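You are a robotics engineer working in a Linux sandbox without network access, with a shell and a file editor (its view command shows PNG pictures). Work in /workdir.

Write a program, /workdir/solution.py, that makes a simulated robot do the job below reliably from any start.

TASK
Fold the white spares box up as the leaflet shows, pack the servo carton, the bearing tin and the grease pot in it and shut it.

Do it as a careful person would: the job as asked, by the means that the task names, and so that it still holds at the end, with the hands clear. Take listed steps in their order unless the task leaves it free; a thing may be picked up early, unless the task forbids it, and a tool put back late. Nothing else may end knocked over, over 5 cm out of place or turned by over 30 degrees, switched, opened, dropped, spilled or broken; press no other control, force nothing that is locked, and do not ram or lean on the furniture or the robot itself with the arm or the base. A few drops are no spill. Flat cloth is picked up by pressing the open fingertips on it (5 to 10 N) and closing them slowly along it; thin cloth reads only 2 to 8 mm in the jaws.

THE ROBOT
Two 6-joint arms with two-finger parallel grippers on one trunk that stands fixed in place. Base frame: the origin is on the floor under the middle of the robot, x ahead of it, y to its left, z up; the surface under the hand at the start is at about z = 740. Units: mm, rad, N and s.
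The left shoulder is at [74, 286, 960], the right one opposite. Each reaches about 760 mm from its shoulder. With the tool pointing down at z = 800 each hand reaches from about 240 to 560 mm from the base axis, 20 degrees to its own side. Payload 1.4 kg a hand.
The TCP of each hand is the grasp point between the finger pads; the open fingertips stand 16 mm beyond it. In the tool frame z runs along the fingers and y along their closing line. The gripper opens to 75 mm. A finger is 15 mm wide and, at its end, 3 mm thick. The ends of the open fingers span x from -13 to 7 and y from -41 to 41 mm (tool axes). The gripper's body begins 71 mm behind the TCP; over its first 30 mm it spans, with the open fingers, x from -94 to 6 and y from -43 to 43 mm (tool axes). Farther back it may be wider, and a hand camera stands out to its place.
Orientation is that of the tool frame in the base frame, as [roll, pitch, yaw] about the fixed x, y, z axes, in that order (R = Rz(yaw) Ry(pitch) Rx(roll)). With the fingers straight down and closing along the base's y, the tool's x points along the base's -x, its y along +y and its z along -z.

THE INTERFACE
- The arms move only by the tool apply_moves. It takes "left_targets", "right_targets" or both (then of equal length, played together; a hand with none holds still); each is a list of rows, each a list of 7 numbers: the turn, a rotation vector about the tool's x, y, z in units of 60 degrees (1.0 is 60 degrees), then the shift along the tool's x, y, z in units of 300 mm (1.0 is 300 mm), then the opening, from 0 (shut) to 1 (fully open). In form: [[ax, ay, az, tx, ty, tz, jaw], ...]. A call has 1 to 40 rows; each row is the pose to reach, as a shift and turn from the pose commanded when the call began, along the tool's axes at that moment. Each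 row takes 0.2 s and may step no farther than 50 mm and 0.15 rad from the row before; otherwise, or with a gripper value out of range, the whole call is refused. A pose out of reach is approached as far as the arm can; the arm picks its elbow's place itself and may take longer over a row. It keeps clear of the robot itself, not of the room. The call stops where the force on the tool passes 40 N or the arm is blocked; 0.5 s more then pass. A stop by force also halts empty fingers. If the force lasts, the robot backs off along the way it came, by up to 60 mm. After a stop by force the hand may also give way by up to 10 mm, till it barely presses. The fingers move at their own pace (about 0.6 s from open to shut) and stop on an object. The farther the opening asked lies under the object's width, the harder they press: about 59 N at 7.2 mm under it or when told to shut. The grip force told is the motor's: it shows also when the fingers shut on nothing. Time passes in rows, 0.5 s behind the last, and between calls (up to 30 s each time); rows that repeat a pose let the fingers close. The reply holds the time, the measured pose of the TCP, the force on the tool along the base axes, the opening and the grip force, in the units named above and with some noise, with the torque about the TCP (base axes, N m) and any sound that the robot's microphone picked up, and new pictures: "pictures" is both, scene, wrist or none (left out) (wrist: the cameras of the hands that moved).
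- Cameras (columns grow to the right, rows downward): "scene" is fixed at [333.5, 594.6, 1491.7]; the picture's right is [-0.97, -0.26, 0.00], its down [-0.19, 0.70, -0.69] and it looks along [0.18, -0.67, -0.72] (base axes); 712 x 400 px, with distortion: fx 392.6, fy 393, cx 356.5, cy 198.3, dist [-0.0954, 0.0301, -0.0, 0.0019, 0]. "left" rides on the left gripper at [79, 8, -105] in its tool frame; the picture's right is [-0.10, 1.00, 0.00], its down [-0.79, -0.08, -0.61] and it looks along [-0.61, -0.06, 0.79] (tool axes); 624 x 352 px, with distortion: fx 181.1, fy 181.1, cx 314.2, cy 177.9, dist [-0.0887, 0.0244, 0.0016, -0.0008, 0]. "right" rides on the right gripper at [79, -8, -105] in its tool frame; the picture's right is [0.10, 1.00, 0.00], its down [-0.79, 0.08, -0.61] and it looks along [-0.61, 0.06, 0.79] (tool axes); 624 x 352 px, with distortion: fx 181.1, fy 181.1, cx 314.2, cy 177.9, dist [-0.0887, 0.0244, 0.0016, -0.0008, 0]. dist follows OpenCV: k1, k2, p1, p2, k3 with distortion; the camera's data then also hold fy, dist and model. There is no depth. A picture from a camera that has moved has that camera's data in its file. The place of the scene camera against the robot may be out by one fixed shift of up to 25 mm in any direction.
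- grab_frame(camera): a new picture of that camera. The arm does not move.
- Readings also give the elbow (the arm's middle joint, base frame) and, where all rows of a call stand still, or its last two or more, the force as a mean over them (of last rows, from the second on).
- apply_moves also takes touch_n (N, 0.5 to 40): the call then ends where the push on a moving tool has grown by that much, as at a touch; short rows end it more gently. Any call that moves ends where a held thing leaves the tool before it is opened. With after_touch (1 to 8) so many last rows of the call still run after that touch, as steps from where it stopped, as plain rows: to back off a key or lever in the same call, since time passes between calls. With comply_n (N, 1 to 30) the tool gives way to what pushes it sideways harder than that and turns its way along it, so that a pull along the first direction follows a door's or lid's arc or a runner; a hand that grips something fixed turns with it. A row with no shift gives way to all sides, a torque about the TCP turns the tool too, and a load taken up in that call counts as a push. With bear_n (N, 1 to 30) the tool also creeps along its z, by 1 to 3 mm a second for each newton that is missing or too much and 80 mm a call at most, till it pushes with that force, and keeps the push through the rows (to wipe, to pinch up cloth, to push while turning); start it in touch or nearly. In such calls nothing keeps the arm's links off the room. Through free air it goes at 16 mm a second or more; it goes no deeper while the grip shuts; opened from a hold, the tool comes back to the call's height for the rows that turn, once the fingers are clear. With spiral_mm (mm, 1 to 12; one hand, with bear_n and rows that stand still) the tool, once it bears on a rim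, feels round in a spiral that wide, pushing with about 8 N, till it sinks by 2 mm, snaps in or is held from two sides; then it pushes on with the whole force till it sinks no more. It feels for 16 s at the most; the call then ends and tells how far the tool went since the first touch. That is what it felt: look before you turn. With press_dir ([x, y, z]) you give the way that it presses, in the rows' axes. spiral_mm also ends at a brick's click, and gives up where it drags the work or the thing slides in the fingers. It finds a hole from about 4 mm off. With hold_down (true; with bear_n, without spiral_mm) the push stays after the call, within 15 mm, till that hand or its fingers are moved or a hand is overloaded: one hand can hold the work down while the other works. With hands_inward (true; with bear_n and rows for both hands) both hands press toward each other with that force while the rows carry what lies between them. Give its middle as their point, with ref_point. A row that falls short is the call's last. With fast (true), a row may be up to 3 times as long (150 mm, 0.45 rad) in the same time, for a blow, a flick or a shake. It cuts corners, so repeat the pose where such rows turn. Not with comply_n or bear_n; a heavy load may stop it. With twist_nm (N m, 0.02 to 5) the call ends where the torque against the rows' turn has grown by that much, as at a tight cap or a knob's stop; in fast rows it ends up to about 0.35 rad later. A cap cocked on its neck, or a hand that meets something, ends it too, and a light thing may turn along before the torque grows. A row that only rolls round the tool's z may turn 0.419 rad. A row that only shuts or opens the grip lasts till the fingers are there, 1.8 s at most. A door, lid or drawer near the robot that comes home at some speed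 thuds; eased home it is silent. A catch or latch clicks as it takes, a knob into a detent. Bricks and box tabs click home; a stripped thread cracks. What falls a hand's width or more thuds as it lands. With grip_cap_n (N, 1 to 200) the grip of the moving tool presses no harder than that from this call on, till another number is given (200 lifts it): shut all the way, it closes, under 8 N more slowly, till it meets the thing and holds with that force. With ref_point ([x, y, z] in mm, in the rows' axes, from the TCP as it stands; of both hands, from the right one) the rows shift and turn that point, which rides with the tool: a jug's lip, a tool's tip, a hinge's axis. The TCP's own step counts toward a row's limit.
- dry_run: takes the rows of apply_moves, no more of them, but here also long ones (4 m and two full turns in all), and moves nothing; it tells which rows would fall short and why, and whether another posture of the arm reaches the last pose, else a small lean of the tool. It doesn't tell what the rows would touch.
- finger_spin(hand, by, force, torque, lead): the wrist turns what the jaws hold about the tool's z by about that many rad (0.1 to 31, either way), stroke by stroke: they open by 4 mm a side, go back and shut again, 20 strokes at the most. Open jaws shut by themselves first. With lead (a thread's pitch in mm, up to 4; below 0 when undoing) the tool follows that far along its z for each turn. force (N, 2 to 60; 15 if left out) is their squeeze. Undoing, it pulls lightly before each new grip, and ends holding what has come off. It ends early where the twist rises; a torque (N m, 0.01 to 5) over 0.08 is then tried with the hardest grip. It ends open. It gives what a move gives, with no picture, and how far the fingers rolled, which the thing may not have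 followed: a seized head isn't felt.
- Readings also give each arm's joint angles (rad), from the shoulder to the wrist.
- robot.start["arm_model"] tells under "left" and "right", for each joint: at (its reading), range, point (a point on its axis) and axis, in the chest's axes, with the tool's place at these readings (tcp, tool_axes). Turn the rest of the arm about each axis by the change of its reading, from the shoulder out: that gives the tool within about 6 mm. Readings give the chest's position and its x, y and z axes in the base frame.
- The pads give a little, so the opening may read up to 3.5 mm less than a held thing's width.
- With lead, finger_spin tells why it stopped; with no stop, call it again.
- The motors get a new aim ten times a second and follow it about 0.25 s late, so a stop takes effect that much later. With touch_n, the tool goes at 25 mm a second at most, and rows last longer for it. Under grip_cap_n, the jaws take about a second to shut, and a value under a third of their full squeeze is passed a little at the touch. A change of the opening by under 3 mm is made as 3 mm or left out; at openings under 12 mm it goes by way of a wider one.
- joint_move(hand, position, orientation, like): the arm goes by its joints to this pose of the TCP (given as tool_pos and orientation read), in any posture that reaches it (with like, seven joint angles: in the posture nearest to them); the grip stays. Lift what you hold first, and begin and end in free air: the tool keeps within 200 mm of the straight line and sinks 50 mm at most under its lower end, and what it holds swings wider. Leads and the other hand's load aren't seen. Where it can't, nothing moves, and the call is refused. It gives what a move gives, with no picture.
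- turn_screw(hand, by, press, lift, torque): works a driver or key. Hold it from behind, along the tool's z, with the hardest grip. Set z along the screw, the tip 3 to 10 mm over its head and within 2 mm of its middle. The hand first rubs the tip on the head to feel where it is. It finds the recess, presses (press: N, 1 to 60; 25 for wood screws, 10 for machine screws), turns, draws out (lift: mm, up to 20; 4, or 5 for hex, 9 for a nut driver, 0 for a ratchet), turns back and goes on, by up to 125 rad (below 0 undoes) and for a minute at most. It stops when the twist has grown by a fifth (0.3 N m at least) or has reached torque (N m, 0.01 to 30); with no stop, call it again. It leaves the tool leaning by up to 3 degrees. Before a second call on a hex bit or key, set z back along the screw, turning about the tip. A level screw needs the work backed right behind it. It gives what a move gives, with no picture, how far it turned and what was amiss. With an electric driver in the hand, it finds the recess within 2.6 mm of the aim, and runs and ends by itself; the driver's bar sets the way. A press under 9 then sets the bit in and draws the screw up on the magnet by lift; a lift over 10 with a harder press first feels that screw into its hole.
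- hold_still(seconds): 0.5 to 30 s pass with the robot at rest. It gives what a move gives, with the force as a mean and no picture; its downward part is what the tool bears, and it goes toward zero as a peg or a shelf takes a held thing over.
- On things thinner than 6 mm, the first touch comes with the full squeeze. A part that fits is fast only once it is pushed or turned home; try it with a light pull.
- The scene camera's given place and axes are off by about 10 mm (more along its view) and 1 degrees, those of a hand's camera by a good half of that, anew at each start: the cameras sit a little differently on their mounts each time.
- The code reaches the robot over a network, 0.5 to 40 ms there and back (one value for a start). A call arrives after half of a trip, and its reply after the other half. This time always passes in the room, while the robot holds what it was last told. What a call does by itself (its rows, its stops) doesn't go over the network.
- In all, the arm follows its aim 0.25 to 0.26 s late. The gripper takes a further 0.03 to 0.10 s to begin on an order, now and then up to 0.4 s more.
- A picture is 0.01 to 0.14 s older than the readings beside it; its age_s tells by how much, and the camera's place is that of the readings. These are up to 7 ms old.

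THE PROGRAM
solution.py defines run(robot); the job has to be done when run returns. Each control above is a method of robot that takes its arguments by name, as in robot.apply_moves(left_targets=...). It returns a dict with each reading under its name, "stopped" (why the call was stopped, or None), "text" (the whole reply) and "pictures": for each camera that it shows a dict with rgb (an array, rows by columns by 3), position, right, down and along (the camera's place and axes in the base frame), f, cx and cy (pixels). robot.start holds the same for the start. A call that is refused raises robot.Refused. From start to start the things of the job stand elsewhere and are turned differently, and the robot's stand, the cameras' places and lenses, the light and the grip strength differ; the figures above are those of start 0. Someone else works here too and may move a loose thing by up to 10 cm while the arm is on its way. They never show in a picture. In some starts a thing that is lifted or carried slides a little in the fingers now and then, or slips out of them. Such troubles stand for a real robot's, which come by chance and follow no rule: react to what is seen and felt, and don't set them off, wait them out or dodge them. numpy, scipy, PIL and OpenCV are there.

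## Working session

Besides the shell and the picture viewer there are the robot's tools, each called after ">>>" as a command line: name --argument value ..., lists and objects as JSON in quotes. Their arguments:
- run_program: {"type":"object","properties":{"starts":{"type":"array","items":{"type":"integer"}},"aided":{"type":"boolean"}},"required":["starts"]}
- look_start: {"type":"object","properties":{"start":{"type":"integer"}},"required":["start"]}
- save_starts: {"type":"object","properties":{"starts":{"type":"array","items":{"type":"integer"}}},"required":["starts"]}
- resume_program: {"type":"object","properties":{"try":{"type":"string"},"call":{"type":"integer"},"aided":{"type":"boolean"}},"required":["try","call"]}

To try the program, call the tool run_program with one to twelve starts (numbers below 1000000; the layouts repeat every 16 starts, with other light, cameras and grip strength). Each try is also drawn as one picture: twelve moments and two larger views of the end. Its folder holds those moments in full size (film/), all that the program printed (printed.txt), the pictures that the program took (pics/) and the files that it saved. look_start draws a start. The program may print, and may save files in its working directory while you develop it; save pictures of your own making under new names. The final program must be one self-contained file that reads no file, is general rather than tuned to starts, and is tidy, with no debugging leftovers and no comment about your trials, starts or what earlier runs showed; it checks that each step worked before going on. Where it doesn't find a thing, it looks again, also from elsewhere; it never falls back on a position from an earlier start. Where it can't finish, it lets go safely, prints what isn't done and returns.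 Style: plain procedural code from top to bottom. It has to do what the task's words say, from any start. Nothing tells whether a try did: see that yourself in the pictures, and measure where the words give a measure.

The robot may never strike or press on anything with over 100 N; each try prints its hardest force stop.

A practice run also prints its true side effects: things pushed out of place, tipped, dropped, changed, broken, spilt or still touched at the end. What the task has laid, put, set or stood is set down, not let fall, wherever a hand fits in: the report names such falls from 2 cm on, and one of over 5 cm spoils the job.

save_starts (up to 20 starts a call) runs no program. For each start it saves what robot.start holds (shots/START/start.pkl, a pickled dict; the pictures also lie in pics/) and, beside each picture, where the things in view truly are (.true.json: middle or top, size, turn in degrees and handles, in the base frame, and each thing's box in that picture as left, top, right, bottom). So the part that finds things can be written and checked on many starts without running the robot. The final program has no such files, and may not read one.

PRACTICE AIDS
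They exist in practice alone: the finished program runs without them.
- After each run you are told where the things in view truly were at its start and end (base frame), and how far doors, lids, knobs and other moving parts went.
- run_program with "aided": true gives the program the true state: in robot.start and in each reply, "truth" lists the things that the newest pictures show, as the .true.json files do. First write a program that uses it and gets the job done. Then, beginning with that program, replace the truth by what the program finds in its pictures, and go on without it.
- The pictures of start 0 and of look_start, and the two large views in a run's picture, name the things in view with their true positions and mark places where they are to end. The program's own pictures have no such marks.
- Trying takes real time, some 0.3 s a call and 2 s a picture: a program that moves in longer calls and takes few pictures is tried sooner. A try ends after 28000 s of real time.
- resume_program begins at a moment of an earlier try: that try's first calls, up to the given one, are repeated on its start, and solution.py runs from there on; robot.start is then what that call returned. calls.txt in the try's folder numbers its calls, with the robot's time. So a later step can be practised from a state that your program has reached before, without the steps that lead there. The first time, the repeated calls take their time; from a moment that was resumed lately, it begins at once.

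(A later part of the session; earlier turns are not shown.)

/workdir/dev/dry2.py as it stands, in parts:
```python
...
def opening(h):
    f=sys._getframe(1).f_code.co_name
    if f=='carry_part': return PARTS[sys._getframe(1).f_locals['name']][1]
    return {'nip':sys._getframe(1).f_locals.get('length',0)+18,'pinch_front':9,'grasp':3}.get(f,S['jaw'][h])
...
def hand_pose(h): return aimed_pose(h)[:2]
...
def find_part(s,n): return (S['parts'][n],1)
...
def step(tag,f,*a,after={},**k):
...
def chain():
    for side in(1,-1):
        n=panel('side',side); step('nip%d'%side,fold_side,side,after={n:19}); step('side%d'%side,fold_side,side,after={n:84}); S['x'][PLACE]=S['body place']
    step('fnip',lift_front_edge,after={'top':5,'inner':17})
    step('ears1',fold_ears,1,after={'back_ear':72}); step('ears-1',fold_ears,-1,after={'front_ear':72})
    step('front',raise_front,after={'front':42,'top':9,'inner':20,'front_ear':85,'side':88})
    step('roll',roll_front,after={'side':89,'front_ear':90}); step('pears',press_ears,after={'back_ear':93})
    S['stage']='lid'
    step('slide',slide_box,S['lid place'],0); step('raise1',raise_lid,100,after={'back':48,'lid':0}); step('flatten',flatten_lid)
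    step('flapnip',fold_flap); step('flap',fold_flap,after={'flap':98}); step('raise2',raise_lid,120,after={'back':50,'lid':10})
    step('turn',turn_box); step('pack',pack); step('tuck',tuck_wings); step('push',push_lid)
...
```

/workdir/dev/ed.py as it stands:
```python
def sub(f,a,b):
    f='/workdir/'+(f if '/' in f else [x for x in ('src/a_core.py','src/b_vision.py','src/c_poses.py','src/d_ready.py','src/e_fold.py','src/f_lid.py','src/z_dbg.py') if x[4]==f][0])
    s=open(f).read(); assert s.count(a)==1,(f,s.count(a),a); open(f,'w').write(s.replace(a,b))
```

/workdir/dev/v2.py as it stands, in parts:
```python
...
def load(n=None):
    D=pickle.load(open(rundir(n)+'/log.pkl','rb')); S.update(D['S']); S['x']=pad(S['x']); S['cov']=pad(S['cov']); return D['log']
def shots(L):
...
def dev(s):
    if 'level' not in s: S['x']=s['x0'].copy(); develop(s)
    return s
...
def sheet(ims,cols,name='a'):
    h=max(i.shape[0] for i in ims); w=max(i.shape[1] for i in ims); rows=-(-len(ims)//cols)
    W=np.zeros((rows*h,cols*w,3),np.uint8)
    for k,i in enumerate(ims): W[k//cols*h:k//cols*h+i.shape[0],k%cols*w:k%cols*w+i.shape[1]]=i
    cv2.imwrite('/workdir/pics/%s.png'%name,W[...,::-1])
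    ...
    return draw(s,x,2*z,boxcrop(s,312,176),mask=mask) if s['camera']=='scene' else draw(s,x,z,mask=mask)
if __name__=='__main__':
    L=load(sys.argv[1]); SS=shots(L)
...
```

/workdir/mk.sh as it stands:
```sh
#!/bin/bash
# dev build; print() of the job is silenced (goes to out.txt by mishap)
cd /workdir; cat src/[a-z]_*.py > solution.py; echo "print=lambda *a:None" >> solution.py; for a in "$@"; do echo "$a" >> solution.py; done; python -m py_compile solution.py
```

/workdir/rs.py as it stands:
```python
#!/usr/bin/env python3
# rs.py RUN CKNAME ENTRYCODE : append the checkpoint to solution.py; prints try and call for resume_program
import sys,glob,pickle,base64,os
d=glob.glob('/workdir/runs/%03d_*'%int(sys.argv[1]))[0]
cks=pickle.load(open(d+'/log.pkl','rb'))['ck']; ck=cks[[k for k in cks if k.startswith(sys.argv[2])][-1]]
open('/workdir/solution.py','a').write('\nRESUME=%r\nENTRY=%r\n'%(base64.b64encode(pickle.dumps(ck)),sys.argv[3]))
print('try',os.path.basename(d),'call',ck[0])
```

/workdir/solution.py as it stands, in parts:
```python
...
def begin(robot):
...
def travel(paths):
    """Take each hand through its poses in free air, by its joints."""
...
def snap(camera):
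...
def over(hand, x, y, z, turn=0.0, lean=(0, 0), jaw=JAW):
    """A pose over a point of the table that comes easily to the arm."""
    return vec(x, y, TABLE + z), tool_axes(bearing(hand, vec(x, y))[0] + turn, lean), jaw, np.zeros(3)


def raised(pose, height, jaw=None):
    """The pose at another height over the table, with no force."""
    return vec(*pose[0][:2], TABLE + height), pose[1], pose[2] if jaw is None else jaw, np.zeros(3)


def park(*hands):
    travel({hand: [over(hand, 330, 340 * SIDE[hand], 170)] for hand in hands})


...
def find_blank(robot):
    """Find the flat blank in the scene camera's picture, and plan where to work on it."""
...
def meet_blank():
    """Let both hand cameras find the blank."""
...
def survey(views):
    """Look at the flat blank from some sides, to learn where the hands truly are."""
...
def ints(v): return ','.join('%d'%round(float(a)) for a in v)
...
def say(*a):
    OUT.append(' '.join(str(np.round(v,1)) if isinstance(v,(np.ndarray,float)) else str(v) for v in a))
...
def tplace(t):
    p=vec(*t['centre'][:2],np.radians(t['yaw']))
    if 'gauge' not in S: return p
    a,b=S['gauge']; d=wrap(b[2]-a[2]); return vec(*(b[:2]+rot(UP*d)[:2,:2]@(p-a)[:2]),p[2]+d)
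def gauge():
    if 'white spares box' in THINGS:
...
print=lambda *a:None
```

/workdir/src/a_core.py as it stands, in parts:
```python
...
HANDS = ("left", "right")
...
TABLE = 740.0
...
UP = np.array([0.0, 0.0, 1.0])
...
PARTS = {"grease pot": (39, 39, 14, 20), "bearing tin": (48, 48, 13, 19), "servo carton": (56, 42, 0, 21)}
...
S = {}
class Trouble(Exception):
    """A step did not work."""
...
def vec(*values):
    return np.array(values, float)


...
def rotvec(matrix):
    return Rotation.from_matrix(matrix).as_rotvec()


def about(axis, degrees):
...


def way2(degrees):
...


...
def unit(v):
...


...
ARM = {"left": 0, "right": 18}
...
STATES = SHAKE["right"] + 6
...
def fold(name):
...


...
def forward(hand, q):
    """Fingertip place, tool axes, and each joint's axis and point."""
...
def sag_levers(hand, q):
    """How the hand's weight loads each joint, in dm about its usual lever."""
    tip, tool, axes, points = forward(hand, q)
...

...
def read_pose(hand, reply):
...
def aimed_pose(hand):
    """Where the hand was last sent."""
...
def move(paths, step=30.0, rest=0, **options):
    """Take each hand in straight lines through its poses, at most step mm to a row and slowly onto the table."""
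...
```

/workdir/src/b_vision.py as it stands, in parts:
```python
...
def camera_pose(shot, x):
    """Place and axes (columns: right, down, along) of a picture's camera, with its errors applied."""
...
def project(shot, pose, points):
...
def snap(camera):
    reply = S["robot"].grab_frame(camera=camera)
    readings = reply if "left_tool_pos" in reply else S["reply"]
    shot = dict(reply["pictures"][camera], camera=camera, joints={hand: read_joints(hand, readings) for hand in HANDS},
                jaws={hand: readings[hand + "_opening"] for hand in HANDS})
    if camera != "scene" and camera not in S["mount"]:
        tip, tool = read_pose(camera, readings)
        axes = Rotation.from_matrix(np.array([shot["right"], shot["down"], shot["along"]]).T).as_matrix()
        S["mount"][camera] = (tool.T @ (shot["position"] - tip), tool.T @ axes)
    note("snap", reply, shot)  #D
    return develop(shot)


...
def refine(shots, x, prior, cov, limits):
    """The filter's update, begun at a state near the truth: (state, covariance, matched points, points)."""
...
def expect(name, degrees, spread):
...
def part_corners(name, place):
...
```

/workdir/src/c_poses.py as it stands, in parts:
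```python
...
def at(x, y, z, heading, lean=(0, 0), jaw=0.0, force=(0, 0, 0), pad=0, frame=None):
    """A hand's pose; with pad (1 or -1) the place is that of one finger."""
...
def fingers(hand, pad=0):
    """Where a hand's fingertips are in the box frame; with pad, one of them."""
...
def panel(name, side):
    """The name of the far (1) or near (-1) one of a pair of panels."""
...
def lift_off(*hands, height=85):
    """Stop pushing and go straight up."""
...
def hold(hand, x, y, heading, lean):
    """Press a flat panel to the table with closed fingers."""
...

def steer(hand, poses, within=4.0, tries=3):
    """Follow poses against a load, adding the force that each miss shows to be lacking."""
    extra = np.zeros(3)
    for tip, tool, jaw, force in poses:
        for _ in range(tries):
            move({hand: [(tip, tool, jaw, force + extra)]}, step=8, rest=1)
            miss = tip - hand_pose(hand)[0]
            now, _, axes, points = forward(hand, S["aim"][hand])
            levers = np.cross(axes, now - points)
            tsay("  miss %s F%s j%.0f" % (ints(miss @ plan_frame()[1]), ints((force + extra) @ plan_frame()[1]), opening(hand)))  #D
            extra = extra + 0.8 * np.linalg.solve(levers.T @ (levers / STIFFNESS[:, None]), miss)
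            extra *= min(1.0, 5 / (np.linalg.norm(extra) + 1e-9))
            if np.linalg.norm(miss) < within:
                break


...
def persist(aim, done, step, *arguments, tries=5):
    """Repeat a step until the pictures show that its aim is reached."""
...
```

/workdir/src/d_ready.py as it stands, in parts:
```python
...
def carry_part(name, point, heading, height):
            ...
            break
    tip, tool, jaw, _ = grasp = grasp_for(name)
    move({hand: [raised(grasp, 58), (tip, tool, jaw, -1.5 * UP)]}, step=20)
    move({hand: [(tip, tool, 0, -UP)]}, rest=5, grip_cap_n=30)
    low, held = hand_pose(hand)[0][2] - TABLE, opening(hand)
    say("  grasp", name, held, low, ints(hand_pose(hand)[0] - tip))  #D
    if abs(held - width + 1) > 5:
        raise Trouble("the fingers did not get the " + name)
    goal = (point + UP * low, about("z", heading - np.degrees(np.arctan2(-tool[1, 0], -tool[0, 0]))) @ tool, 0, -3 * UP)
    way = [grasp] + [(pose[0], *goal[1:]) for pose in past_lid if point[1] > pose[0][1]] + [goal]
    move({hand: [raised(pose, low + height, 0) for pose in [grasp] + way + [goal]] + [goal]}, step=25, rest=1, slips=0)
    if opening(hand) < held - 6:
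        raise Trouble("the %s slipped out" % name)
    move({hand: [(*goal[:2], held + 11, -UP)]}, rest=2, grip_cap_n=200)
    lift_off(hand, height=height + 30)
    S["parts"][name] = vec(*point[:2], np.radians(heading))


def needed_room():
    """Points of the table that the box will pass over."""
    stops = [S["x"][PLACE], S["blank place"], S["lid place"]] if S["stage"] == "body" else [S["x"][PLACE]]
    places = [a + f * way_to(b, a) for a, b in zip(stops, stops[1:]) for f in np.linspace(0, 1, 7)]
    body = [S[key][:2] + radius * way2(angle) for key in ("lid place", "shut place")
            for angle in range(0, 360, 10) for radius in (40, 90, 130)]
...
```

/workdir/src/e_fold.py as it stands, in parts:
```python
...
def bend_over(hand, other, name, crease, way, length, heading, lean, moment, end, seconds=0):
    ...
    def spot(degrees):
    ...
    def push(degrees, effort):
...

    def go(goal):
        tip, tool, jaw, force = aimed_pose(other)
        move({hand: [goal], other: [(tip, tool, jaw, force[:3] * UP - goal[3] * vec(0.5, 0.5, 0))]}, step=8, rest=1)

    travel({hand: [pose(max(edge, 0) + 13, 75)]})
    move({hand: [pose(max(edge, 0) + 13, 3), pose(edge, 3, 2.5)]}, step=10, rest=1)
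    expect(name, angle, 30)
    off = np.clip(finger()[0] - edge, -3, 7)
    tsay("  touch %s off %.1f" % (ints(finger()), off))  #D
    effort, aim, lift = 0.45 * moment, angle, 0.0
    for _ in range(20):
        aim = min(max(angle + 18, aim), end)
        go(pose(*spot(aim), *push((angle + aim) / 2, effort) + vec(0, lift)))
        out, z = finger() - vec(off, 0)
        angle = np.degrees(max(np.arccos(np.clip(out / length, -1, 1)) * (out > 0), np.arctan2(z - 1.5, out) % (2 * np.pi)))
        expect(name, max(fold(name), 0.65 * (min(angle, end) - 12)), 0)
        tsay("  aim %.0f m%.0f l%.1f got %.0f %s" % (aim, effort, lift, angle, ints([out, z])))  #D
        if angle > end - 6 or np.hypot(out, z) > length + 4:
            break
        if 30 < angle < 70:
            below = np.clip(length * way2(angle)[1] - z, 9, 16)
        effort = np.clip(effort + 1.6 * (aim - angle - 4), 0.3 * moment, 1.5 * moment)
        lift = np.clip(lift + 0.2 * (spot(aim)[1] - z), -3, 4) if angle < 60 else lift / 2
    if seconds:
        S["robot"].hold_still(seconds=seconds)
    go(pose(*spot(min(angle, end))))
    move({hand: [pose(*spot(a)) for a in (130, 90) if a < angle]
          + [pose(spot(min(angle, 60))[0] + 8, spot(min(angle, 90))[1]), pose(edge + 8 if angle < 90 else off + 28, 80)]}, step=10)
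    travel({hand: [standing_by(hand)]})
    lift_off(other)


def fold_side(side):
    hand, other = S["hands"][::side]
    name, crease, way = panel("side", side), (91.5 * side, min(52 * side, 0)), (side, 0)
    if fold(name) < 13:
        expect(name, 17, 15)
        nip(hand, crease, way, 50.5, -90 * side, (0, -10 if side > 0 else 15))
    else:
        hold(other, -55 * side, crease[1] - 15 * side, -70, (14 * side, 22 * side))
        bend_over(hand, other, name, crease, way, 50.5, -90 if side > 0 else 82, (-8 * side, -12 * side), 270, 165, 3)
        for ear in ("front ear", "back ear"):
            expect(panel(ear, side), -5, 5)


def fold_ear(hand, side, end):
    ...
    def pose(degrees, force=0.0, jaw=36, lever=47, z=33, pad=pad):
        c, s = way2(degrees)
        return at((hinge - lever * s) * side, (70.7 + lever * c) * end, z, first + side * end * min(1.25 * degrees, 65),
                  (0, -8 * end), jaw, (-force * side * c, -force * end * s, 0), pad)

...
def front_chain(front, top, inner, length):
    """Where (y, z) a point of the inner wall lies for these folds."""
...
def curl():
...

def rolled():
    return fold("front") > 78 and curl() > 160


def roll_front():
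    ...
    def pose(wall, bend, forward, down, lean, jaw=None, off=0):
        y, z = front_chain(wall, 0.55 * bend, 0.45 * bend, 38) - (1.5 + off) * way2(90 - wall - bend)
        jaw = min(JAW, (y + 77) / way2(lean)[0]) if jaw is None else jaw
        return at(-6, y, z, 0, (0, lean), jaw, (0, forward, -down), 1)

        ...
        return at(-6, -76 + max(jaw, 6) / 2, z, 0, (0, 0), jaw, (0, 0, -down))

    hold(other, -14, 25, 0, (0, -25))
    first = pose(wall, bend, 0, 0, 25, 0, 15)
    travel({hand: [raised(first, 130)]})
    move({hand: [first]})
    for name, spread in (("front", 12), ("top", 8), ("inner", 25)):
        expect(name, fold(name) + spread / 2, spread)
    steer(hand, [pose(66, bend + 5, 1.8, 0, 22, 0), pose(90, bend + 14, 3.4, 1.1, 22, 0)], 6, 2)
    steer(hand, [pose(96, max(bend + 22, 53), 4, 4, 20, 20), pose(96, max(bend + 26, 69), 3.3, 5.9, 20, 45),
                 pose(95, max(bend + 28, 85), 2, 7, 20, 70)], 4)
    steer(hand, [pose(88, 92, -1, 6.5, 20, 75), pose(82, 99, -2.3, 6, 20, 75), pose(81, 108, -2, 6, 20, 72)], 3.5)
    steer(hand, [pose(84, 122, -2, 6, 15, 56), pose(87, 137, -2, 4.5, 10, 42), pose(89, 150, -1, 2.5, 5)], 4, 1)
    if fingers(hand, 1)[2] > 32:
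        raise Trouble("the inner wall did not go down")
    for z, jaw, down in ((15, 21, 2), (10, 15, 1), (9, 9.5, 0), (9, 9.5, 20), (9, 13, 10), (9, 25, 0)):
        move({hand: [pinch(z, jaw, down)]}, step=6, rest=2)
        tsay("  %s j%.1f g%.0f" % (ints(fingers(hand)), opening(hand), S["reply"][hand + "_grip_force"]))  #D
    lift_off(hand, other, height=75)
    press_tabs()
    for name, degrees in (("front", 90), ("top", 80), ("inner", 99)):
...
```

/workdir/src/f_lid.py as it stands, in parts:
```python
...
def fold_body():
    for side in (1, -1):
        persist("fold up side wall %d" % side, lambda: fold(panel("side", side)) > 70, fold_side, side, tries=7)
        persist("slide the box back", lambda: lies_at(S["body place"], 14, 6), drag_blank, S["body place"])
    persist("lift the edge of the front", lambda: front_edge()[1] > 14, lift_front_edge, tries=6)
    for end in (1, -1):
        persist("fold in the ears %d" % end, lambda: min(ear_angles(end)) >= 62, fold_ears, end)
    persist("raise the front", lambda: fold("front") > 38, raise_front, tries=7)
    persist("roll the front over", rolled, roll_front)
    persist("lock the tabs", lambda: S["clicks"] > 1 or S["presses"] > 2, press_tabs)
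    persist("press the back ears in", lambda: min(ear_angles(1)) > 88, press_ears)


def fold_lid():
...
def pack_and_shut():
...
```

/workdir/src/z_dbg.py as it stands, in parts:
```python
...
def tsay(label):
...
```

```bash
cd /workdir/dev; cat > v3.py <<'EOF'
import sys; a=sys.argv[1:]; sys.argv=['x']
exec(open('v2.py').read().split("if __name__")[0])
L=load(a[0]); SS=shots(L); ims=[]
for k in map(int,a[1].split(',')):
    s=dev(SS[k]); S['x']=s['x0']; im=(255*(s['rgb']/255.)**.75).astype(np.uint8)
    T={t['name']:t['centre'] for t in s['truth'] or [] if t['name'] in PARTS}; o=''
    for n in PARTS:
        f=find_part(s,n)
        if f is not None:
            cv2.polylines(im,[cv2.convexHull(project(s,camera_pose(s,S['x']),part_corners(n,f[0])).astype(np.int32))],True,(0,255,0),1); o+=' %s %d,%d e%.1f'%(n[:3],*f[0][:2],f[1])
    print(k,'age',s.get('age_s'),o,{n[:3]:np.round(c).astype(int).tolist() for n,c in T.items()})
    im=cv2.resize(im[::-1,::-1].copy(),None,fx=.75,fy=.75,interpolation=cv2.INTER_AREA); cv2.putText(im,str(k),(4,14),0,.45,(255,255,0),1); ims.append(im)
sheet(ims,3)
EOF
python v2.py 54_start0 | cut -c1-200; python v3.py 54_start0 4,6,9,10,12,13; grep "aim " ../runs/054_start0/out.txt | sed -n '9,12p;19,20p;29,36p' | cut -c1-90; grep "aim " ../runs/054_start1/out.txt | sed -n '10,12p;19,20p;30,34p;39,40p'| cut -c1-90
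```

```text
| find: 0l 1r 2l 3r | clear: 4r 5r 6r 7l 8r 9r 10r 11r 12r 13r | drag: 14l 15r 16l 17r 18l 19l 20l 21l 22r 23r 24r 25r 26l 27r | fold up side wall 1: 28l 29r 30l 31r 32l 33r | slide the box back: 34l 
4 age 0.056  gre 588,-223 e1.7 bea 445,-266 e0.8 ser 533,-309 e2.2 {'ser': [520, -328, 750], 'bea': [435, -281, 749], 'gre': [580, -243, 750]}
6 age 0.037  gre 573,-222 e0.6 {'ser': [520, -328, 750], 'bea': [429, -340, 749], 'gre': [580, -243, 750]}
9 age 0.023  gre 648,-211 e3.6 bea 470,-322 e2.1 {'ser': [520, -328, 750], 'bea': [429, -340, 749], 'gre': [598, -240, 750]}
10 age 0.05  bea 443,-324 e0.6 ser 535,-309 e2.6 {'ser': [520, -328, 750], 'bea': [429, -340, 749], 'gre': [598, -240, 750]}
12 age 0.031  gre 612,-214 e1.1 {'ser': [520, -328, 750], 'bea': [429, -340, 749], 'gre': [598, -240, 750]}
13 age 0.043  gre 525,-392 e3.0 bea 442,-324 e0.9 ser 501,-369 e4.3 {'ser': [486, -387, 750], 'bea': [429, -340, 749], 'gre': [499, -401, 771]}
  aim 140 m137 l0.0 got 131 -21,26 | S+=134
  aim 149 m144 l0.0 got 133 -22,25 | BE+=-2 FE+=-2 S+=136
  aim 151 m164 l0.0 got 133 -22,25 | 
  aim 151 m185 l0.0 got 135 -23,24 | BE+=-4 FE+=-4
  aim 156 m334 l0.0 got 140 -24,22 | BE+=-13 FE+=-13
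  aim 158 m355 l0.0 got 141 -25,22 | BE+=-15 FE+=-15 S+=142
  aim 153 m117 l0.0 got 137 -28,28 | BE-=-6 FE-=-6 S-=138
  aim 155 m136 l0.0 got 139 -29,27 | BE-=-11 FE-=-11 S-=140
  aim 157 m155 l0.0 got 141 -29,26 | BE-=-16 FE-=-16 S-=142
  aim 159 m174 l0.0 got 141 -30,26 | BE-=-18 FE-=-18
  aim 159 m196 l0.0 got 141 -30,25 | BE-=-20 FE-=-20 S-=144
  aim 159 m218 l0.0 got 143 -30,25 | BE-=-23 FE-=-23
  aim 161 m238 l0.0 got 143 -31,24 | BE-=-26 FE-=-26 S-=146
  aim 161 m260 l0.0 got 145 -31,24 | BE-=-28 box=398,16,19,0 FE-=-28
  aim 149 m135 l0.1 got 136 -27,27 | BE+=-3 FE+=-3 S+=136
  aim 154 m150 l0.0 got 138 -27,27 | BE+=-5 FE+=-5
  aim 156 m170 l0.0 got 138 -28,26 | BE+=-7 FE+=-7 S+=138
  aim 161 m318 l0.0 got 143 -30,24 | BE+=-19 FE+=-19
  aim 161 m340 l0.0 got 144 -31,24 | BE+=-21 FE+=-21 S+=144
  aim 157 m131 l0.0 got 141 -27,23 | BE-=-6 FE-=-6 S-=138
  aim 159 m150 l0.0 got 143 -28,22 | BE-=-9 FE-=-9
  aim 161 m170 l0.0 got 144 -28,22 | BE-=-12 FE-=-12 S-=140
  aim 162 m190 l0.0 got 145 -29,21 | BE-=-14 FE-=-15 S-=142
  aim 163 m211 l0.0 got 146 -29,21 | BE-=-16
  aim 165 m318 l0.0 got 149 -30,20 | BE-=-25 FE-=-25
  aim 165 m338 l0.0 got 150 -30,19 | BE-=-27 FE-=-27 S-=146
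```

View /workdir/pics/a.png

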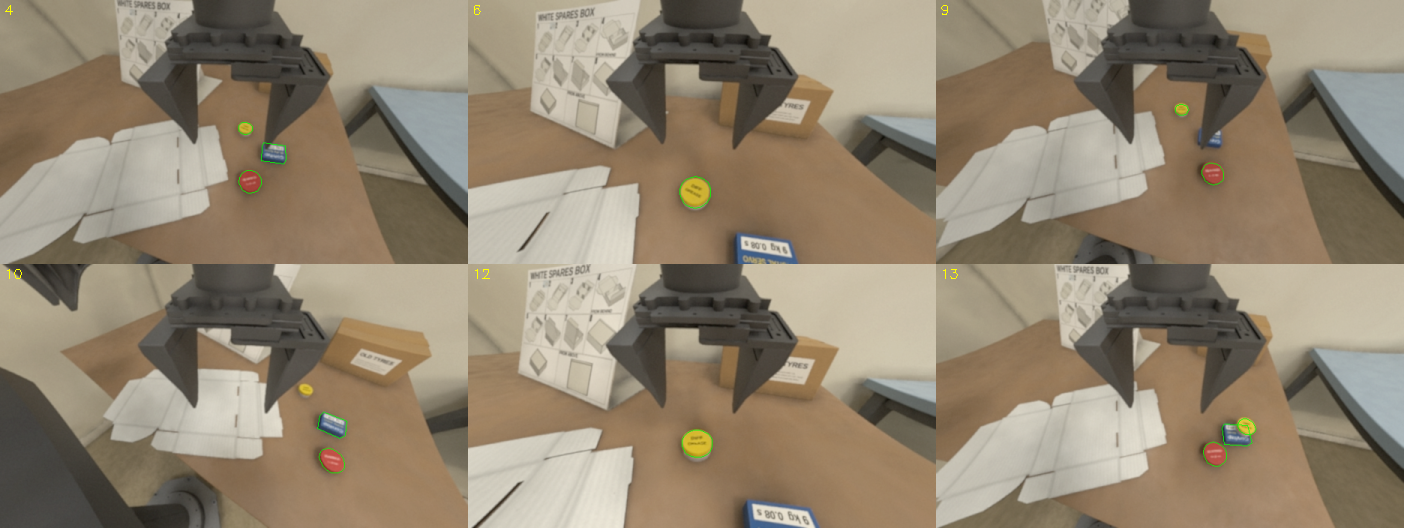

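```bash
cd /workdir/dev; cat > t9.py <<'EOF'
import sys; a=sys.argv[1:]; sys.argv=['x']
exec(open('v2.py').read().split("if __name__")[0])
L=load(a[0]); SS=shots(L)
print([k for k in L[SS[4]['i']]['reply'].keys()][:12])
for s in SS[:14]:
    h=s['camera']; tip,tool=forward(h,s['joints'][h])[:2]; p,ax=S['mount'][h]
    A=np.array([s['right'],s['down'],s['along']]).T
    mv=[e for e in L[:s['i']] if e['kind']=='move'][-1]
    print(s['k'],h[0],(tip+tool@p-s['position']).round(1),np.degrees(rotvec(tool@ax@A.T)).round(1),'q',np.degrees(s['joints'][h]).round(0),'aim-q',np.degrees(mv['aim'][h]-s['joints'][h]).round(1))
EOF
python t9.py 54_start0
```

```text
['stopped', 'taken', 'truth']
0 l [0. 0. 0.] [0. 0. 0.] q [22. 33. 76. 71. 90. -0.] aim-q [ 0.2  0.7 -0.8  0.5 -0.2  0.1]
1 r [-0. -0.  0.] [-0.  0. -0.] q [25. 36. 71. 73. 90.  0.] aim-q [-0.2 -0.6  1.3 -0.5  0.4 -0. ]
2 l [-0.5  1.  -0.6] [-0.   0.1  0.1] q [34. 62. 42. 67. 87. 41.] aim-q [-0.1  0.2 -0.5  0.9 -0.2 -0.2]
3 r [0.4 0.2 0.2] [-0.1  0.   0. ] q [29. 62. 45. 77. 90. 36.] aim-q [-0.5  0.   0.6 -0.8  0.  -0.5]
4 r [ 0.  -0.   0.1] [-0.1 -0.1 -0. ] q [ 8. 32. 72. 79. 90. -2.] aim-q [ 0.2  0.1 -0.5  0.6 -0.1  0.2]
5 r [ 0.1  0.3 -0.1] [-0.1 -0.  -0. ] q [ 3. 32. 99. 43. 90. -2.] aim-q [ 0.1 -0.1  0.  -0.1  0.1  0.3]
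6 r [0.4 0.1 0.3] [-0.  -0.2  0. ] q [ 6. 67. 34. 67. 89. -2.] aim-q [-0.   0.2  1.2 -0.1  0.6  0.7]
7 l [-0.6  0.1  0. ] [-0. -0.  0.] q [ -7.  10. 106.  61.  88.   5.] aim-q [ 0.1 -0.1  0.1 -0.1 -0.   0.1]
8 r [0.2 0.3 0. ] [-0.1 -0.  -0. ] q [ 6. 71. 43. 59. 90. -2.] aim-q [-0.  -0.1 -0.  -0.2 -0.1  0.1]
9 r [0.9 0.1 0. ] [-0.1 -0.3 -0. ] q [ 8. 32. 72. 80. 90. -1.] aim-q [ 0.3 -0.7 -0.2 -0.3 -0.1 -0.1]
10 r [ 0.3  0.1 -0.2] [-0.1 -0.1 -0. ] q [27. 21. 88. 74. 89. -2.] aim-q [ 0.1  0.1 -0.5  0.7  0.2  0.2]
11 r [0.4 0.5 0.1] [-0.1 -0.1 -0.1] q [ 6. 66. 41. 49. 90. -1.] aim-q [ 0.   0.2 -1.5  0.9 -0.2 -0.8]
12 r [0.2 0.3 0.2] [-0.1 -0.1 -0. ] q [ 6. 66. 39. 58. 90. -1.] aim-q [-0.1  0.5 -1.1  0.9 -0.1 -0.6]
13 r [0.2 0.3 0.4] [-0.1 -0.  -0. ] q [ 9. 32. 71. 80. 89. -2.] aim-q [-0.1 -0.4  0.5 -0.5  0.6  0.7]
```

```bash
cd /workdir/dev; cat > t10.py <<'EOF'
import sys; a=sys.argv[1:]; sys.argv=['x']
exec(open('v2.py').read().split("if __name__")[0])
L=load(a[0]); SS=shots(L); fin=[s for s in SS if s['tag'].startswith('fold')][0]['x0']
for k in map(int,a[1].split(',')):
    s=dev(SS[k]); h=s['camera']; best=None
    x0=s['x0'].copy(); K=ARM[h]
    for d in (-.09,-.06,-.03,0,.03,.06,.09):
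        cov=np.eye(STATES)*1e-10; cov[K:K+6,K:K+6]=np.diag([.01,.01,.01,.06,.02,.02])**2
        x=x0.copy(); x[K+3]+=d
        r=refine([s],x,x0,cov,(16,10,6,4,3,3))
        if best is None or r[2]>best[2]: best=r
    print(k,h[0],best[2],best[3],'dq',np.degrees(best[0][K:K+6]-x0[K:K+6]).round(1),'lever4 %.0f'%(100*sag_levers(h,s['joints'][h])[3]),'off',np.degrees(x0[K:K+6]).round(1))
for h in HANDS: K=ARM[h]; print(h,np.degrees(fin[K:K+12]).round(1))
EOF
python t10.py 54_start0 1,3,4,5,6,8,9,10,11,12,13
```

```text
1 r 289 317 dq [ 0.3 -1.  -0.2 -2.2  0.1  2.4] lever4 3 off [0. 0. 0. 0. 0. 0.]
3 r 152 175 dq [ 0.2 -0.   0.6 -0.4  0.1 -0.2] lever4 12 off [ 2.  -1.2  0.7 -2.7  0.   1.8]
4 r 238 263 dq [ 0.3  0.2 -0.2  0.  -0.   0.3] lever4 12 off [ 2.4 -0.  -1.1 -2.1  0.3  1.6]
5 r 124 150 dq [ 0.2 -1.   0.4  1.1  0.3 -0.1] lever4 -13 off [ 2.4 -0.  -1.1 -2.1  0.3  1.6]
6 r 85 85 dq [-0.6 -1.1 -0.5 -0.3 -0.6 -0.7] lever4 -27 off [ 2.4 -0.  -1.1 -2.1  0.3  1.6]
8 r 86 90 dq [-0.7 -0.4  0.1  1.8 -0.7 -1.4] lever4 -12 off [ 2.4 -0.  -1.1 -2.1  0.3  1.6]
9 r 253 281 dq [ 0.2  0.7  1.7  1.3 -0.   0.6] lever4 15 off [ 2.4 -0.  -1.1 -2.1  0.3  1.6]
10 r 239 265 dq [ 0.1  0.2 -0.2 -0.1 -0.3  0.3] lever4 12 off [ 2.4 -0.  -1.1 -2.1  0.3  1.6]
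11 r 56 60 dq [-0.6 -0.5 -0.   2.1 -0.9 -1.3] lever4 -57 off [ 2.4 -0.  -1.1 -2.1  0.3  1.6]
12 r 75 78 dq [-0.7 -0.5 -0.1  2.1 -0.4 -1. ] lever4 -39 off [ 2.4 -0.  -1.1 -2.1  0.3  1.6]
13 r 252 275 dq [ 0.1  0.1 -0.1 -0.  -0.2  0.3] lever4 13 off [ 2.4 -0.  -1.1 -2.1  0.3  1.6]
left [-1.3 -0.2  0.9  2.   2.7 -5.6  0.  -0.  -0.2 -0.5 -0.4 -0. ]
right [ 2.7  0.1 -1.  -2.4  0.3  1.2  0.  -0.2 -0.2 -0.2 -0.3 -0. ]
```

```bash
cd /workdir; cat > dev/p_play.py <<'EOF'
def job(robot):
    begin(robot); find_blank(robot); meet_blank(); survey([(30, 20, 80, 40, 0)]); gauge(); park('left')
    h='right'
    def look(tag,n):
        o=''
        for t in (0,0.5,2):
            if t: S['reply']=robot.hold_still(seconds=t)
            f=find_part(snap(h),n); o+=' | '+(ints((f[0]-tplace(THINGS[n]))[:2]) if f is not None else '-')
        say(tag,o)
    A=over(h,420,-230,195)
    for fr in ((588,-224,125),(300,-230,125),(510,-385,72),(600,-224,60)):
        travel({h:[over(h,*fr)]}); travel({h:[A]}); look('A from %s'%(fr,),'bearing tin')
    B=over(h,588,-224,75)
    for fr in ((445,-324,72),(350,-230,195),(620,-224,125),(588,-224,125)):
        travel({h:[over(h,*fr)]}); travel({h:[raised(B,115),B]}); look('B from %s'%(fr,),'grease pot')
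EOF
./mk.sh; cat dev/p_play.py >> solution.py
```

```text
(no output)
```

>>> run_program --starts '[0]' --aided true

```text
start 0: the program ran to its end; ended at 75 s after 68 calls; force stops 0; side effects: none; picture: runs/055_start0/film.png
truly, at the start (base frame, mm): white spares box middle [419.0, -33.0, 741.0], turned 28.0 degrees; servo carton middle [520.0, -328.0, 750.0], turned 93.0 degrees; white spares box inside top [418.0, -31.0, 743.0], turned 28.0 degrees; bearing tin middle [435.0, -281.0, 749.0], turned -64.0 degrees; grease pot middle [580.0, -243.0, 750.0], turned -107.0 degrees; white spares box left back ear middle [269.0, -1.0, 741.0], turned to 0.0 degrees (shut 90.0, open 0.0); white spares box left lid wing middle [231.0, 90.0, 741.0], turned to 0.0 degrees (shut 90.0, open 0.0); white spares box back wall middle [372.0, 55.0, 741.0], turned to -0.0 degrees (shut 90.0, open 0.0); white spares box lid middle [326.0, 138.0, 741.0], turned to -0.0 degrees (shut 90.0, open 0.0); white spares box left front ear middle [364.0, -177.0, 741.0], turned to -0.0 degrees (shut 90.0, open 0.0); white spares box left side middle [316.0, -89.0, 741.0], turned to 0.0 degrees (shut 90.0, open 0.0); white spares box lid flap middle [284.0, 217.0, 741.0], turned to 0.0 degrees (shut 90.0, open 0.0); white spares box right lid wing middle [418.0, 191.0, 741.0], turned to 0.0 degrees (shut 90.0, open 0.0); white spares box right back ear middle [475.0, 110.0, 741.0], turned to 0.0 degrees (shut 90.0, open 0.0); white spares box wall top middle [480.0, -146.0, 741.0], turned to -0.0 degrees (shut 90.0, open 0.0); white spares box inner wall middle [494.0, -171.0, 741.0], turned to -0.0 degrees (shut 90.0, open 0.0)
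truly, at the end (base frame, mm): white spares box middle [419.0, -33.0, 741.0], turned 28.0 degrees; servo carton middle [520.0, -328.0, 750.0], turned 93.0 degrees; white spares box inside top [418.0, -31.0, 743.0], turned 28.0 degrees; bearing tin middle [435.0, -281.0, 749.0], turned -64.0 degrees; grease pot middle [580.0, -243.0, 750.0], turned -107.0 degrees; white spares box inner wall middle [494.0, -171.0, 741.0], turned to -0.0 degrees (shut 90.0, open 0.0); white spares box wall top middle [480.0, -146.0, 741.0], turned to -0.0 degrees (shut 90.0, open 0.0); white spares box front wall middle [467.0, -121.0, 741.0], turned to -0.0 degrees (shut 90.0, open 0.0); white spares box right front ear middle [570.0, -65.0, 741.0], turned to -0.0 degrees (shut 90.0, open 0.0); white spares box lid flap middle [284.0, 217.0, 741.0], turned to 0.0 degrees (shut 90.0, open 0.0); white spares box left front ear middle [364.0, -177.0, 741.0], turned to -0.0 degrees (shut 90.0, open 0.0); white spares box right lid wing middle [418.0, 191.0, 741.0], turned to 0.0 degrees (shut 90.0, open 0.0); white spares box lid middle [326.0, 138.0, 741.0], turned to -0.0 degrees (shut 90.0, open 0.0); white spares box right side middle [522.0, 23.0, 741.0], turned to 0.0 degrees (shut 90.0, open 0.0); white spares box left side middle [316.0, -89.0, 741.0], turned to 0.0 degrees (shut 90.0, open 0.0); white spares box right back ear middle [475.0, 110.0, 741.0], turned to 0.0 degrees (shut 90.0, open 0.0)
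truly, parts that move: white spares box left back ear turns from 90 (shut) to 0 (open) degrees: 0 at the start, 0 to 0 on the way, 0 at the end; white spares box left lid wing turns from 90 (shut) to 0 (open) degrees: 0 at the start, 0 to 0 on the way, 0 at the end; white spares box back wall turns from 90 (shut) to 0 (open) degrees: -0 at the start, -0 to -0 on the way, -0 at the end; white spares box lid turns from 90 (shut) to 0 (open) degrees: -0 at the start, -0 to -0 on the way, -0 at the end; white spares box left front ear turns from 90 (shut) to 0 (open) degrees: -0 at the start, -0 to -0 on the way, -0 at the end; white spares box left side turns from 90 (shut) to 0 (open) degrees: 0 at the start, 0 to 0 on the way, 0 at the end; white spares box lid flap turns from 90 (shut) to 0 (open) degrees: 0 at the start, 0 to 0 on the way, 0 at the end; white spares box right lid wing turns from 90 (shut) to 0 (open) degrees: 0 at the start, 0 to 0 on the way, 0 at the end
```

```bash
cd /workdir; grep "from\|EXC" runs/055_start0/out.txt | cut -c1-200
```

```text
A from (588, -224, 125)  | 1,0 | -3,0 | -3,0
A from (300, -230, 125)  | -4,-2 | -2,-2 | -3,-2
A from (510, -385, 72)  | -3,-1 | -3,0 | -3,-1
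A from (600, -224, 60)  | 4,1 | -3,0 | -3,0
B from (445, -324, 72)  | -3,2 | 2,3 | 2,3
B from (350, -230, 195)  | 1,0 | 3,0 | 3,0
B from (620, -224, 125)  | 3,3 | 3,3 | 3,3
B from (588, -224, 125)  | 3,3 | 3,3 | 3,3
```

```bash
cd /workdir/dev; cat > t11.py <<'EOF'
import sys; a=sys.argv[1:]; sys.argv=['x']
exec(open('v2.py').read().split("if __name__")[0])
L=load(a[0]); SS=shots(L)
for e in L[SS[12]['i']:SS[13]['i']]:
    if e['kind']!='move': continue
    r=e['reply']; tip,tool=read_pose('right',r); T={t['name'][:3]:np.round(t['centre']).astype(int).tolist() for t in r['truth'] if t['name'] in PARTS}
    print(r['clock'],tip.round(),tool[:,2].round(2),'aim',forward('right',e['aim']['right'])[0].round(),r['right_opening'],r['right_force'],T,r.get('heard'))
EOF
python t11.py 54_start0; ls ../runs/054_start0/film; sed -n '28,36p' ../runs/054_start0/calls.txt | cut -c1-100
```

```text
93.6 [ 599. -239.  738.] [ 0.2  0.  -1. ] aim [ 601. -239.  738.] 60.5 [-1.0, -0.6, 2.9] {'ser': [520, -328, 750], 'bea': [429, -340, 749], 'gre': [598, -240, 750]} None
95.4 [ 601. -239.  738.] [ 0.2  0.  -1. ] aim [ 601. -239.  738.] 37.4 [-2.7, 0.5, 2.1] {'ser': [520, -328, 750], 'bea': [429, -340, 749], 'gre': [598, -241, 750]} None
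100.0 [ 495. -400.  758.] [ 0.2 -0.1 -1. ] aim [ 500. -400.  739.] 37.4 [-4.0, 1.7, 13.7] {'ser': [482, -390, 750], 'bea': [429, -340, 749], 'gre': [495, -403, 771]} None
101.2 [ 500. -402.  758.] [ 0.3 -0.1 -1. ] aim [ 500. -400.  739.] 48.3 [-3.4, -0.1, 10.7] {'ser': [486, -387, 750], 'bea': [429, -340, 749], 'gre': [499, -401, 771]} None
102.6 [ 502. -404.  806.] [ 0.3 -0.1 -1. ] aim [ 500. -400.  806.] 48.3 [-0.6, 0.4, -1.4] {'ser': [486, -387, 750], 'bea': [429, -340, 749], 'gre': [499, -401, 771]} None
104.3 [ 408. -246.  933.] [-0.1  0.  -1. ] aim [ 409. -247.  933.] 74.9 [-2.0, -0.4, -1.4] {'ser': [486, -387, 750], 'bea': [429, -340, 749], 'gre': [499, -401, 771]} None
00_0s.png
01_28s.png
02_52s.png
03_94s.png
04_121s.png
05_158s.png
06_186s.png
07_231s.png
08_288s.png
09_359s.png
10_421s.png
11_474s.png
28 50.0 s apply_moves
29 50.0 s grab_frame
30 50.0 s grab_frame
31 51.2 s apply_moves
32 52.2 s apply_moves
33 53.4 s apply_moves
34 55.0 s apply_moves
35 56.6 s apply_moves
36 56.6 s grab_frame
```

```bash
cd /workdir/dev
python - <<'EOF'
from ed import sub
sub('b','''    reply = S["robot"].grab_frame(camera=camera)
    readings = reply if "left_tool_pos" in reply else S["reply"]
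''','''    """Take a picture, once the hands have stopped swaying."""
    readings = S["reply"] = S["robot"].hold_still(seconds=0.5)
    reply = S["robot"].grab_frame(camera=camera)
''')
sub('e','270, 165, 3)','215, 148, 3)')
sub('e','expect(panel(ear, side), -5, 5)','expect(panel(ear, side), -6, 8)')
sub('e','min(1.25 * degrees, 65)','np.clip(1.25 * degrees, 0, 65)')
sub('e','''    def go(goal):
        tip, tool, jaw, force = aimed_pose(other)
        move({hand: [goal], other: [(tip, tool, jaw, force[:3] * UP - goal[3] * vec(0.5, 0.5, 0))]}, step=8, rest=1)

''','')
sub('e','go(pose(*spot(aim), *push((angle + aim) / 2, effort) + vec(0, lift)))','braced(hand, other, pose(*spot(aim), *push((angle + aim) / 2, effort) + vec(0, lift)))')
sub('e','go(pose(*spot(min(angle, end))))','braced(hand, other, pose(*spot(min(angle, end))))')
sub('c','''def steer(hand,''','''def braced(hand, other, pose):
    """Move one hand while the other, which holds the box down, takes up half of its push."""
    tip, tool, jaw, force = aimed_pose(other)
    move({hand: [pose], other: [(tip, tool, jaw, force[:3] * UP - pose[3] * vec(0.5, 0.5, 0))]}, step=8, rest=1)


def steer(hand,''')
sub('e','''def rolled():''','''def crease_top():
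    """Push the front wall to its stop and bear on the inner wall close to the top, so that the upper crease gives."""
    other, hand = S["hands"]

    def pose(wall, top, inner, press=0.0, off=0):
        slope = wall + top + inner
        y, z = front_chain(wall, top, inner, 17) - (3 + off) * way2(90 - slope)
        force = press * (way2(90 - slope) + 0.2 * way2(180 - slope))
        return at(-6, y, z, 0, (0, np.interp(slope, (80, 140), (38, 20))), 0, (0, *force))

    wall, top, inner, effort = fold("front"), fold("top"), fold("inner"), 4.0
    hold(other, -14, 40, 0, (0, -28))
    travel({hand: [raised(pose(wall, top, inner, 0, 22), 125)]})
    move({hand: [pose(wall, top, inner, 0, 22), pose(wall, top, inner, 1.5)]}, step=12, rest=1)
    tsay("  touch %s" % ints(fingers(hand)))  #D
    for name, degrees, spread in (("front", 50, 15), ("top", 35, 8), ("inner", inner, 15)):
        expect(name, degrees, spread)
    stations = [(a, top + 6, inner + 8) for a in (50, 65, 80, 92) if a > wall + 5]
    for folds in stations + [(93, a, inner + 14) for a in (28, 42, 56, 70) if a > top + 10]:
        for _ in range(4):
            goal = pose(*folds, effort)
            braced(hand, other, goal)
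            lag = (goal[0] - hand_pose(hand)[0]) @ unit(goal[3])
            tsay("  %s F%.1f lag %.0f at %s" % (ints(folds), effort, lag, ints(fingers(hand))))  #D
            effort = np.clip(effort + 0.17 * lag, 2, 15)
            if lag < 4:
                break
    braced(hand, other, pose(93, 50, inner + 5, 2))
    move({hand: [pose(75, 36, inner), pose(50, 35, inner, 0, 14), raised(pose(50, 35, inner, 0, 25), 125)]}, step=15)
    lift_off(other)


def rolled():''')
sub('e','''    steer(hand, [pose(66, bend + 5, 1.8, 0, 22, 0), pose(90, bend + 14, 3.4, 1.1, 22, 0)], 6, 2)
    steer(hand, [pose(96, max(bend + 22, 53), 4, 4, 20, 20), pose(96, max(bend + 26, 69), 3.3, 5.9, 20, 45),
                 pose(95, max(bend + 28, 85), 2, 7, 20, 70)], 4)
    steer(hand, [pose(88, 92, -1, 6.5, 20, 75), pose(82, 99, -2.3, 6, 20, 75), pose(81, 108, -2, 6, 20, 72)], 3.5)
''','''    steer(hand, [pose(62, bend + 3, 0.7, 0.5, 22, 0), pose(76, bend + 9, 1, 1.5, 20, 45), pose(83, max(bend + 18, 80), 0, 3, 20, 72)], 4, 2)
    steer(hand, [pose(81, 94, -1.5, 4.3, 20, 75), pose(81, 107, -2, 5.3, 20, 72)], 3.5)
''')
sub('e','0.45 * bend, 38)','0.45 * bend, 36)')
sub('f','''    persist("raise the front", lambda: fold("front") > 38, raise_front, tries=7)
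''','''    persist("raise the front", lambda: fold("front") > 24, raise_front, tries=7)
    persist("crease the top of the front", lambda: fold("front") > 38 and curl() > 48, crease_top)
''')
sub('dev/dry2.py',"""    step('roll',""","""    step('fcrease',crease_top,after={'front':50,'top':35,'inner':24})
    step('roll',""")
sub('d','''    goal = (point + UP * low, about("z", heading - np.degrees(np.arctan2(-tool[1, 0], -tool[0, 0]))) @ tool, 0, -3 * UP)
    way = [grasp] + [(pose[0], *goal[1:]) for pose in past_lid if point[1] > pose[0][1]] + [goal]
    move({hand: [raised(pose, low + height, 0) for pose in [grasp] + way + [goal]] + [goal]}, step=25, rest=1, slips=0)
    if opening(hand) < held - 6:
        raise Trouble("the %s slipped out" % name)
    move({hand: [(*goal[:2], held + 11, -UP)]}, rest=2, grip_cap_n=200)
    lift_off(hand, height=height + 30)
    S["parts"][name] = vec(*point[:2], np.radians(heading))
''','''    goal = (point + UP * low, about("z", heading - np.degrees(np.arctan2(-tool[1, 0], -tool[0, 0]))) @ tool, 0, -3 * UP)
    origin = (vec(*tip[:2], TABLE + low), tool, 0, -3 * UP)
    way = [origin] + [(pose[0], *goal[1:]) for pose in past_lid if point[1] > pose[0][1]] + [goal]
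    for way in (way, way[::-1]):
        move({hand: [raised(pose, low + height) for pose in way[:1] + way + way[-1:]] + way[-1:]}, step=25, rest=1, slips=0)
        if opening(hand) < held - 6:
            raise Trouble("the %s slipped out" % name)
        if hand_pose(hand)[0][2] < way[-1][0][2] + 10:
            break
    move({hand: [(*way[-1][:2], held + 11, -UP)]}, rest=2, grip_cap_n=200)
    lift_off(hand, height=height + 30)
    if way[-1] is origin:
        raise Trouble("something lay where the %s was to go" % name)
    S["parts"][name] = vec(*point[:2], np.radians(heading))
''')
EOF
python dry2.py 1 650 200 fcrease roll 2>&1 | cut -c1-250;  python dry2.py -1 524 150 fcrease roll 2>&1 | cut -c1-250; cd ..; ./mk.sh "STOP='lock the tabs'"; sed -i 's/glob.glob(.\/workdir\/runs\/%03d_\*.%int(sys.argv\[1\]))\[0\]/glob.glob("\/workdir\/runs\/"+("0"*(3-len(sys.argv[1].split("_")[0])))+sys.argv[1]+("" if "_" in sys.argv[1] else "_*"))[0]/' rs.py; ./rs.py 54_start3 'raise the front' 'fold_body()'
```

```text
fcrease      22s l:back ear+=-1(fback@hold:125<crease_top:202)
fcrease/obs   1s 
roll         36s arms=31(j5/j5@lift_off:86<roll_front:254) r:inner=-13(fback@steer:139<roll_front:248) r:tab+=-9(fback@steer:139<roll_front:248) r~inner=9(finger@press_tabs:266<roll_front:255)
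roll/obs      1s 
fcrease      22s r:back ear-=-1(fback@hold:125<crease_top:202)
fcrease/obs   1s 
roll         36s arms=30(j5/j5@lift_off:86<roll_front:254) l:inner=-13(fback@steer:139<roll_front:248) l:tab-=-9(fback@steer:139<roll_front:248) l~inner=9(finger@press_tabs:266<roll_front:255)
roll/obs      1s 
try 054_start3 call 305
```

```bash
cd /workdir/dev; python - <<'EOF'
from ed import sub
sub('c','''    S["tag"] = aim  #D
''','''    if not aim.startswith(S.get("skip", "")): return  #D
    S["tag"], S["skip"] = aim, ""  #D
''')
sub('z','''def job(robot):''','''def go(prefix):
    S['skip']=prefix; st=S['stage']; fold_body()
    if S['skip']: 
        try: fold_lid()
        finally:
            if S['skip']: S['stage']=st
    else: fold_lid()
    pack_and_shut()
def job(robot):''')
sub('f','''    S["stage"] = "lid"
    persist("slide the box over"''','''    if not S.get("skip") or S["skip"].startswith("slide the box o"):  #D
        S["stage"] = "lid"  #D
    if False:  #D
        pass  #D
    persist("slide the box over"''') if False else None
EOF
python - <<'EOF'
import re
s=open('/workdir/src/z_dbg.py').read()
i=s.index('def go(prefix)'); j=s.index('def job(robot)')
s=s[:i]+'''def go(prefix):
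    S['skip']=prefix; S['stage0']=S['stage']; fold_body(); fold_lid(); pack_and_shut()
'''+s[j:]
open('/workdir/src/z_dbg.py','w').write(s)
s=open('/workdir/src/c_poses.py').read()
s=s.replace('''    S["tag"], S["skip"] = aim, ""  #D
''','''    if S.get("skip") and not aim.startswith("slide the box o"): S["stage"] = S["stage0"]  #D
    S["tag"], S["skip"] = aim, ""  #D
''')
open('/workdir/src/c_poses.py','w').write(s)
EOF
cd ..; ./mk.sh; ./rs.py 54_start3 'raise the front' 'go("crease")'
```

```text
try 054_start3 call 305
```

>>> resume_program --try "054_start3" --call 305 --aided true

```text
start 3: the program ran to its end; ended at 829 s after 223 calls; force stops 1, the hardest at 40 N; side effects: none; picture: runs/056_start3/film.png
truly, at the start (base frame, mm): white spares box middle [337.0, 188.0, 741.0], turned -174.0 degrees; servo carton middle [273.0, -190.0, 750.0], turned -175.0 degrees; white spares box inside top [337.0, 186.0, 743.0], turned -174.0 degrees; bearing tin middle [467.0, -204.0, 749.0], turned 70.0 degrees; grease pot middle [190.0, -85.0, 750.0], turned 11.0 degrees; white spares box lid flap middle [369.0, -94.0, 741.0], turned to 0.0 degrees (shut 90.0, open 0.0); white spares box right lid wing middle [253.0, -20.0, 741.0], turned to 0.0 degrees (shut 90.0, open 0.0); white spares box lid middle [358.0, -5.0, 741.0], turned to 0.0 degrees (shut 90.0, open 0.0); white spares box back wall middle [348.0, 89.0, 741.0], turned to -0.0 degrees (shut 90.0, open 0.0); white spares box right side middle [220.0, 175.0, 741.0], turned to 0.0 degrees (shut 90.0, open 0.0); white spares box right back ear middle [231.0, 76.0, 741.0], turned to 0.0 degrees (shut 90.0, open 0.0); white spares box front wall middle [325.0, 287.0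, 741.0], turned to -0.0 degrees (shut 90.0, open 0.0); white spares box right front ear middle [209.0, 274.0, 741.0], turned to -0.0 degrees (shut 90.0, open 0.0); white spares box left side middle [453.0, 201.0, 741.0], turned to 0.0 degrees (shut 90.0, open 0.0); white spares box left lid wing middle [464.0, 4.0, 741.0], turned to 0.0 degrees (shut 90.0, open 0.0); white spares box wall top middle [322.0, 316.0, 741.0], turned to -0.0 degrees (shut 90.0, open 0.0)
truly, at the end (base frame, mm): white spares box middle [384.0, -80.0, 742.0], turned 161.0 degrees; servo carton middle [406.0, -381.0, 750.0], turned 172.0 degrees; white spares box inside top [383.0, -81.0, 743.0], turned 161.0 degrees; bearing tin middle [531.0, -278.0, 749.0], turned 59.0 degrees; grease pot middle [469.0, -335.0, 750.0], turned 6.0 degrees; white spares box inner wall middle [429.0, 52.0, 781.0], turned to 32.3 degrees (shut 90.0, open 0.0); white spares box right front ear middle [341.0, 18.0, 774.0], turned to 73.5 degrees (shut 90.0, open 0.0); white spares box wall top middle [424.0, 40.0, 756.0], turned to 20.6 degrees (shut 90.0, open 0.0); white spares box right back ear middle [291.0, -127.0, 774.0], turned to 83.1 degrees (shut 90.0, open 0.0); white spares box front wall middle [416.0, 14.0, 748.0], turned to 13.9 degrees (shut 90.0, open 0.0); white spares box lid middle [321.0, -263.0, 742.0], turned to -0.1 degrees (shut 90.0, open 0.0); white spares box back wall middle [351.0, -174.0, 742.0], turned to 0.0 degrees (shut 90.0, open 0.0); white spares box right lid wing middle [219.0, -232.0, 742.0], turned to 0.3 degrees (shut 90.0, open 0.0); white spares box left front ear middle [476.0, -28.0, 774.0], turned to 73.8 degrees (shut 90.0, open 0.0); white spares box left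 back ear middle [426.0, -180.0, 773.0], turned to 68.9 degrees (shut 90.0, open 0.0); white spares box lid flap middle [292.0, -349.0, 742.0], turned to 0.6 degrees (shut 90.0, open 0.0)
truly, parts that move: white spares box lid flap turns from 90 (shut) to 0 (open) degrees: 0 at the start, 0 to 0.6 on the way, 0.6 at the end; white spares box right lid wing turns from 90 (shut) to 0 (open) degrees: 0 at the start, 0 to 0.4 on the way, 0.3 at the end; white spares box lid turns from 90 (shut) to 0 (open) degrees: 0 at the start, -0.7 to 5.2 on the way, -0.1 at the end; white spares box back wall turns from 90 (shut) to 0 (open) degrees: -0 at the start, -2 to 6 on the way, 0 at the end; white spares box right side turns from 90 (shut) to 0 (open) degrees: 0 at the start, 0 to 142.4 on the way, 72.9 at the end; white spares box right back ear turns from 90 (shut) to 0 (open) degrees: 0 at the start, -17.3 to 164.2 on the way, 83.1 at the end; white spares box front wall turns from 90 (shut) to 0 (open) degrees: -0 at the start, -1.8 to 90.6 on the way, 13.9 at the end; white spares box right front ear turns from 90 (shut) to 0 (open) degrees: -0 at the start, -17.3 to 144.4 on the way, 73.5 at the end
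```

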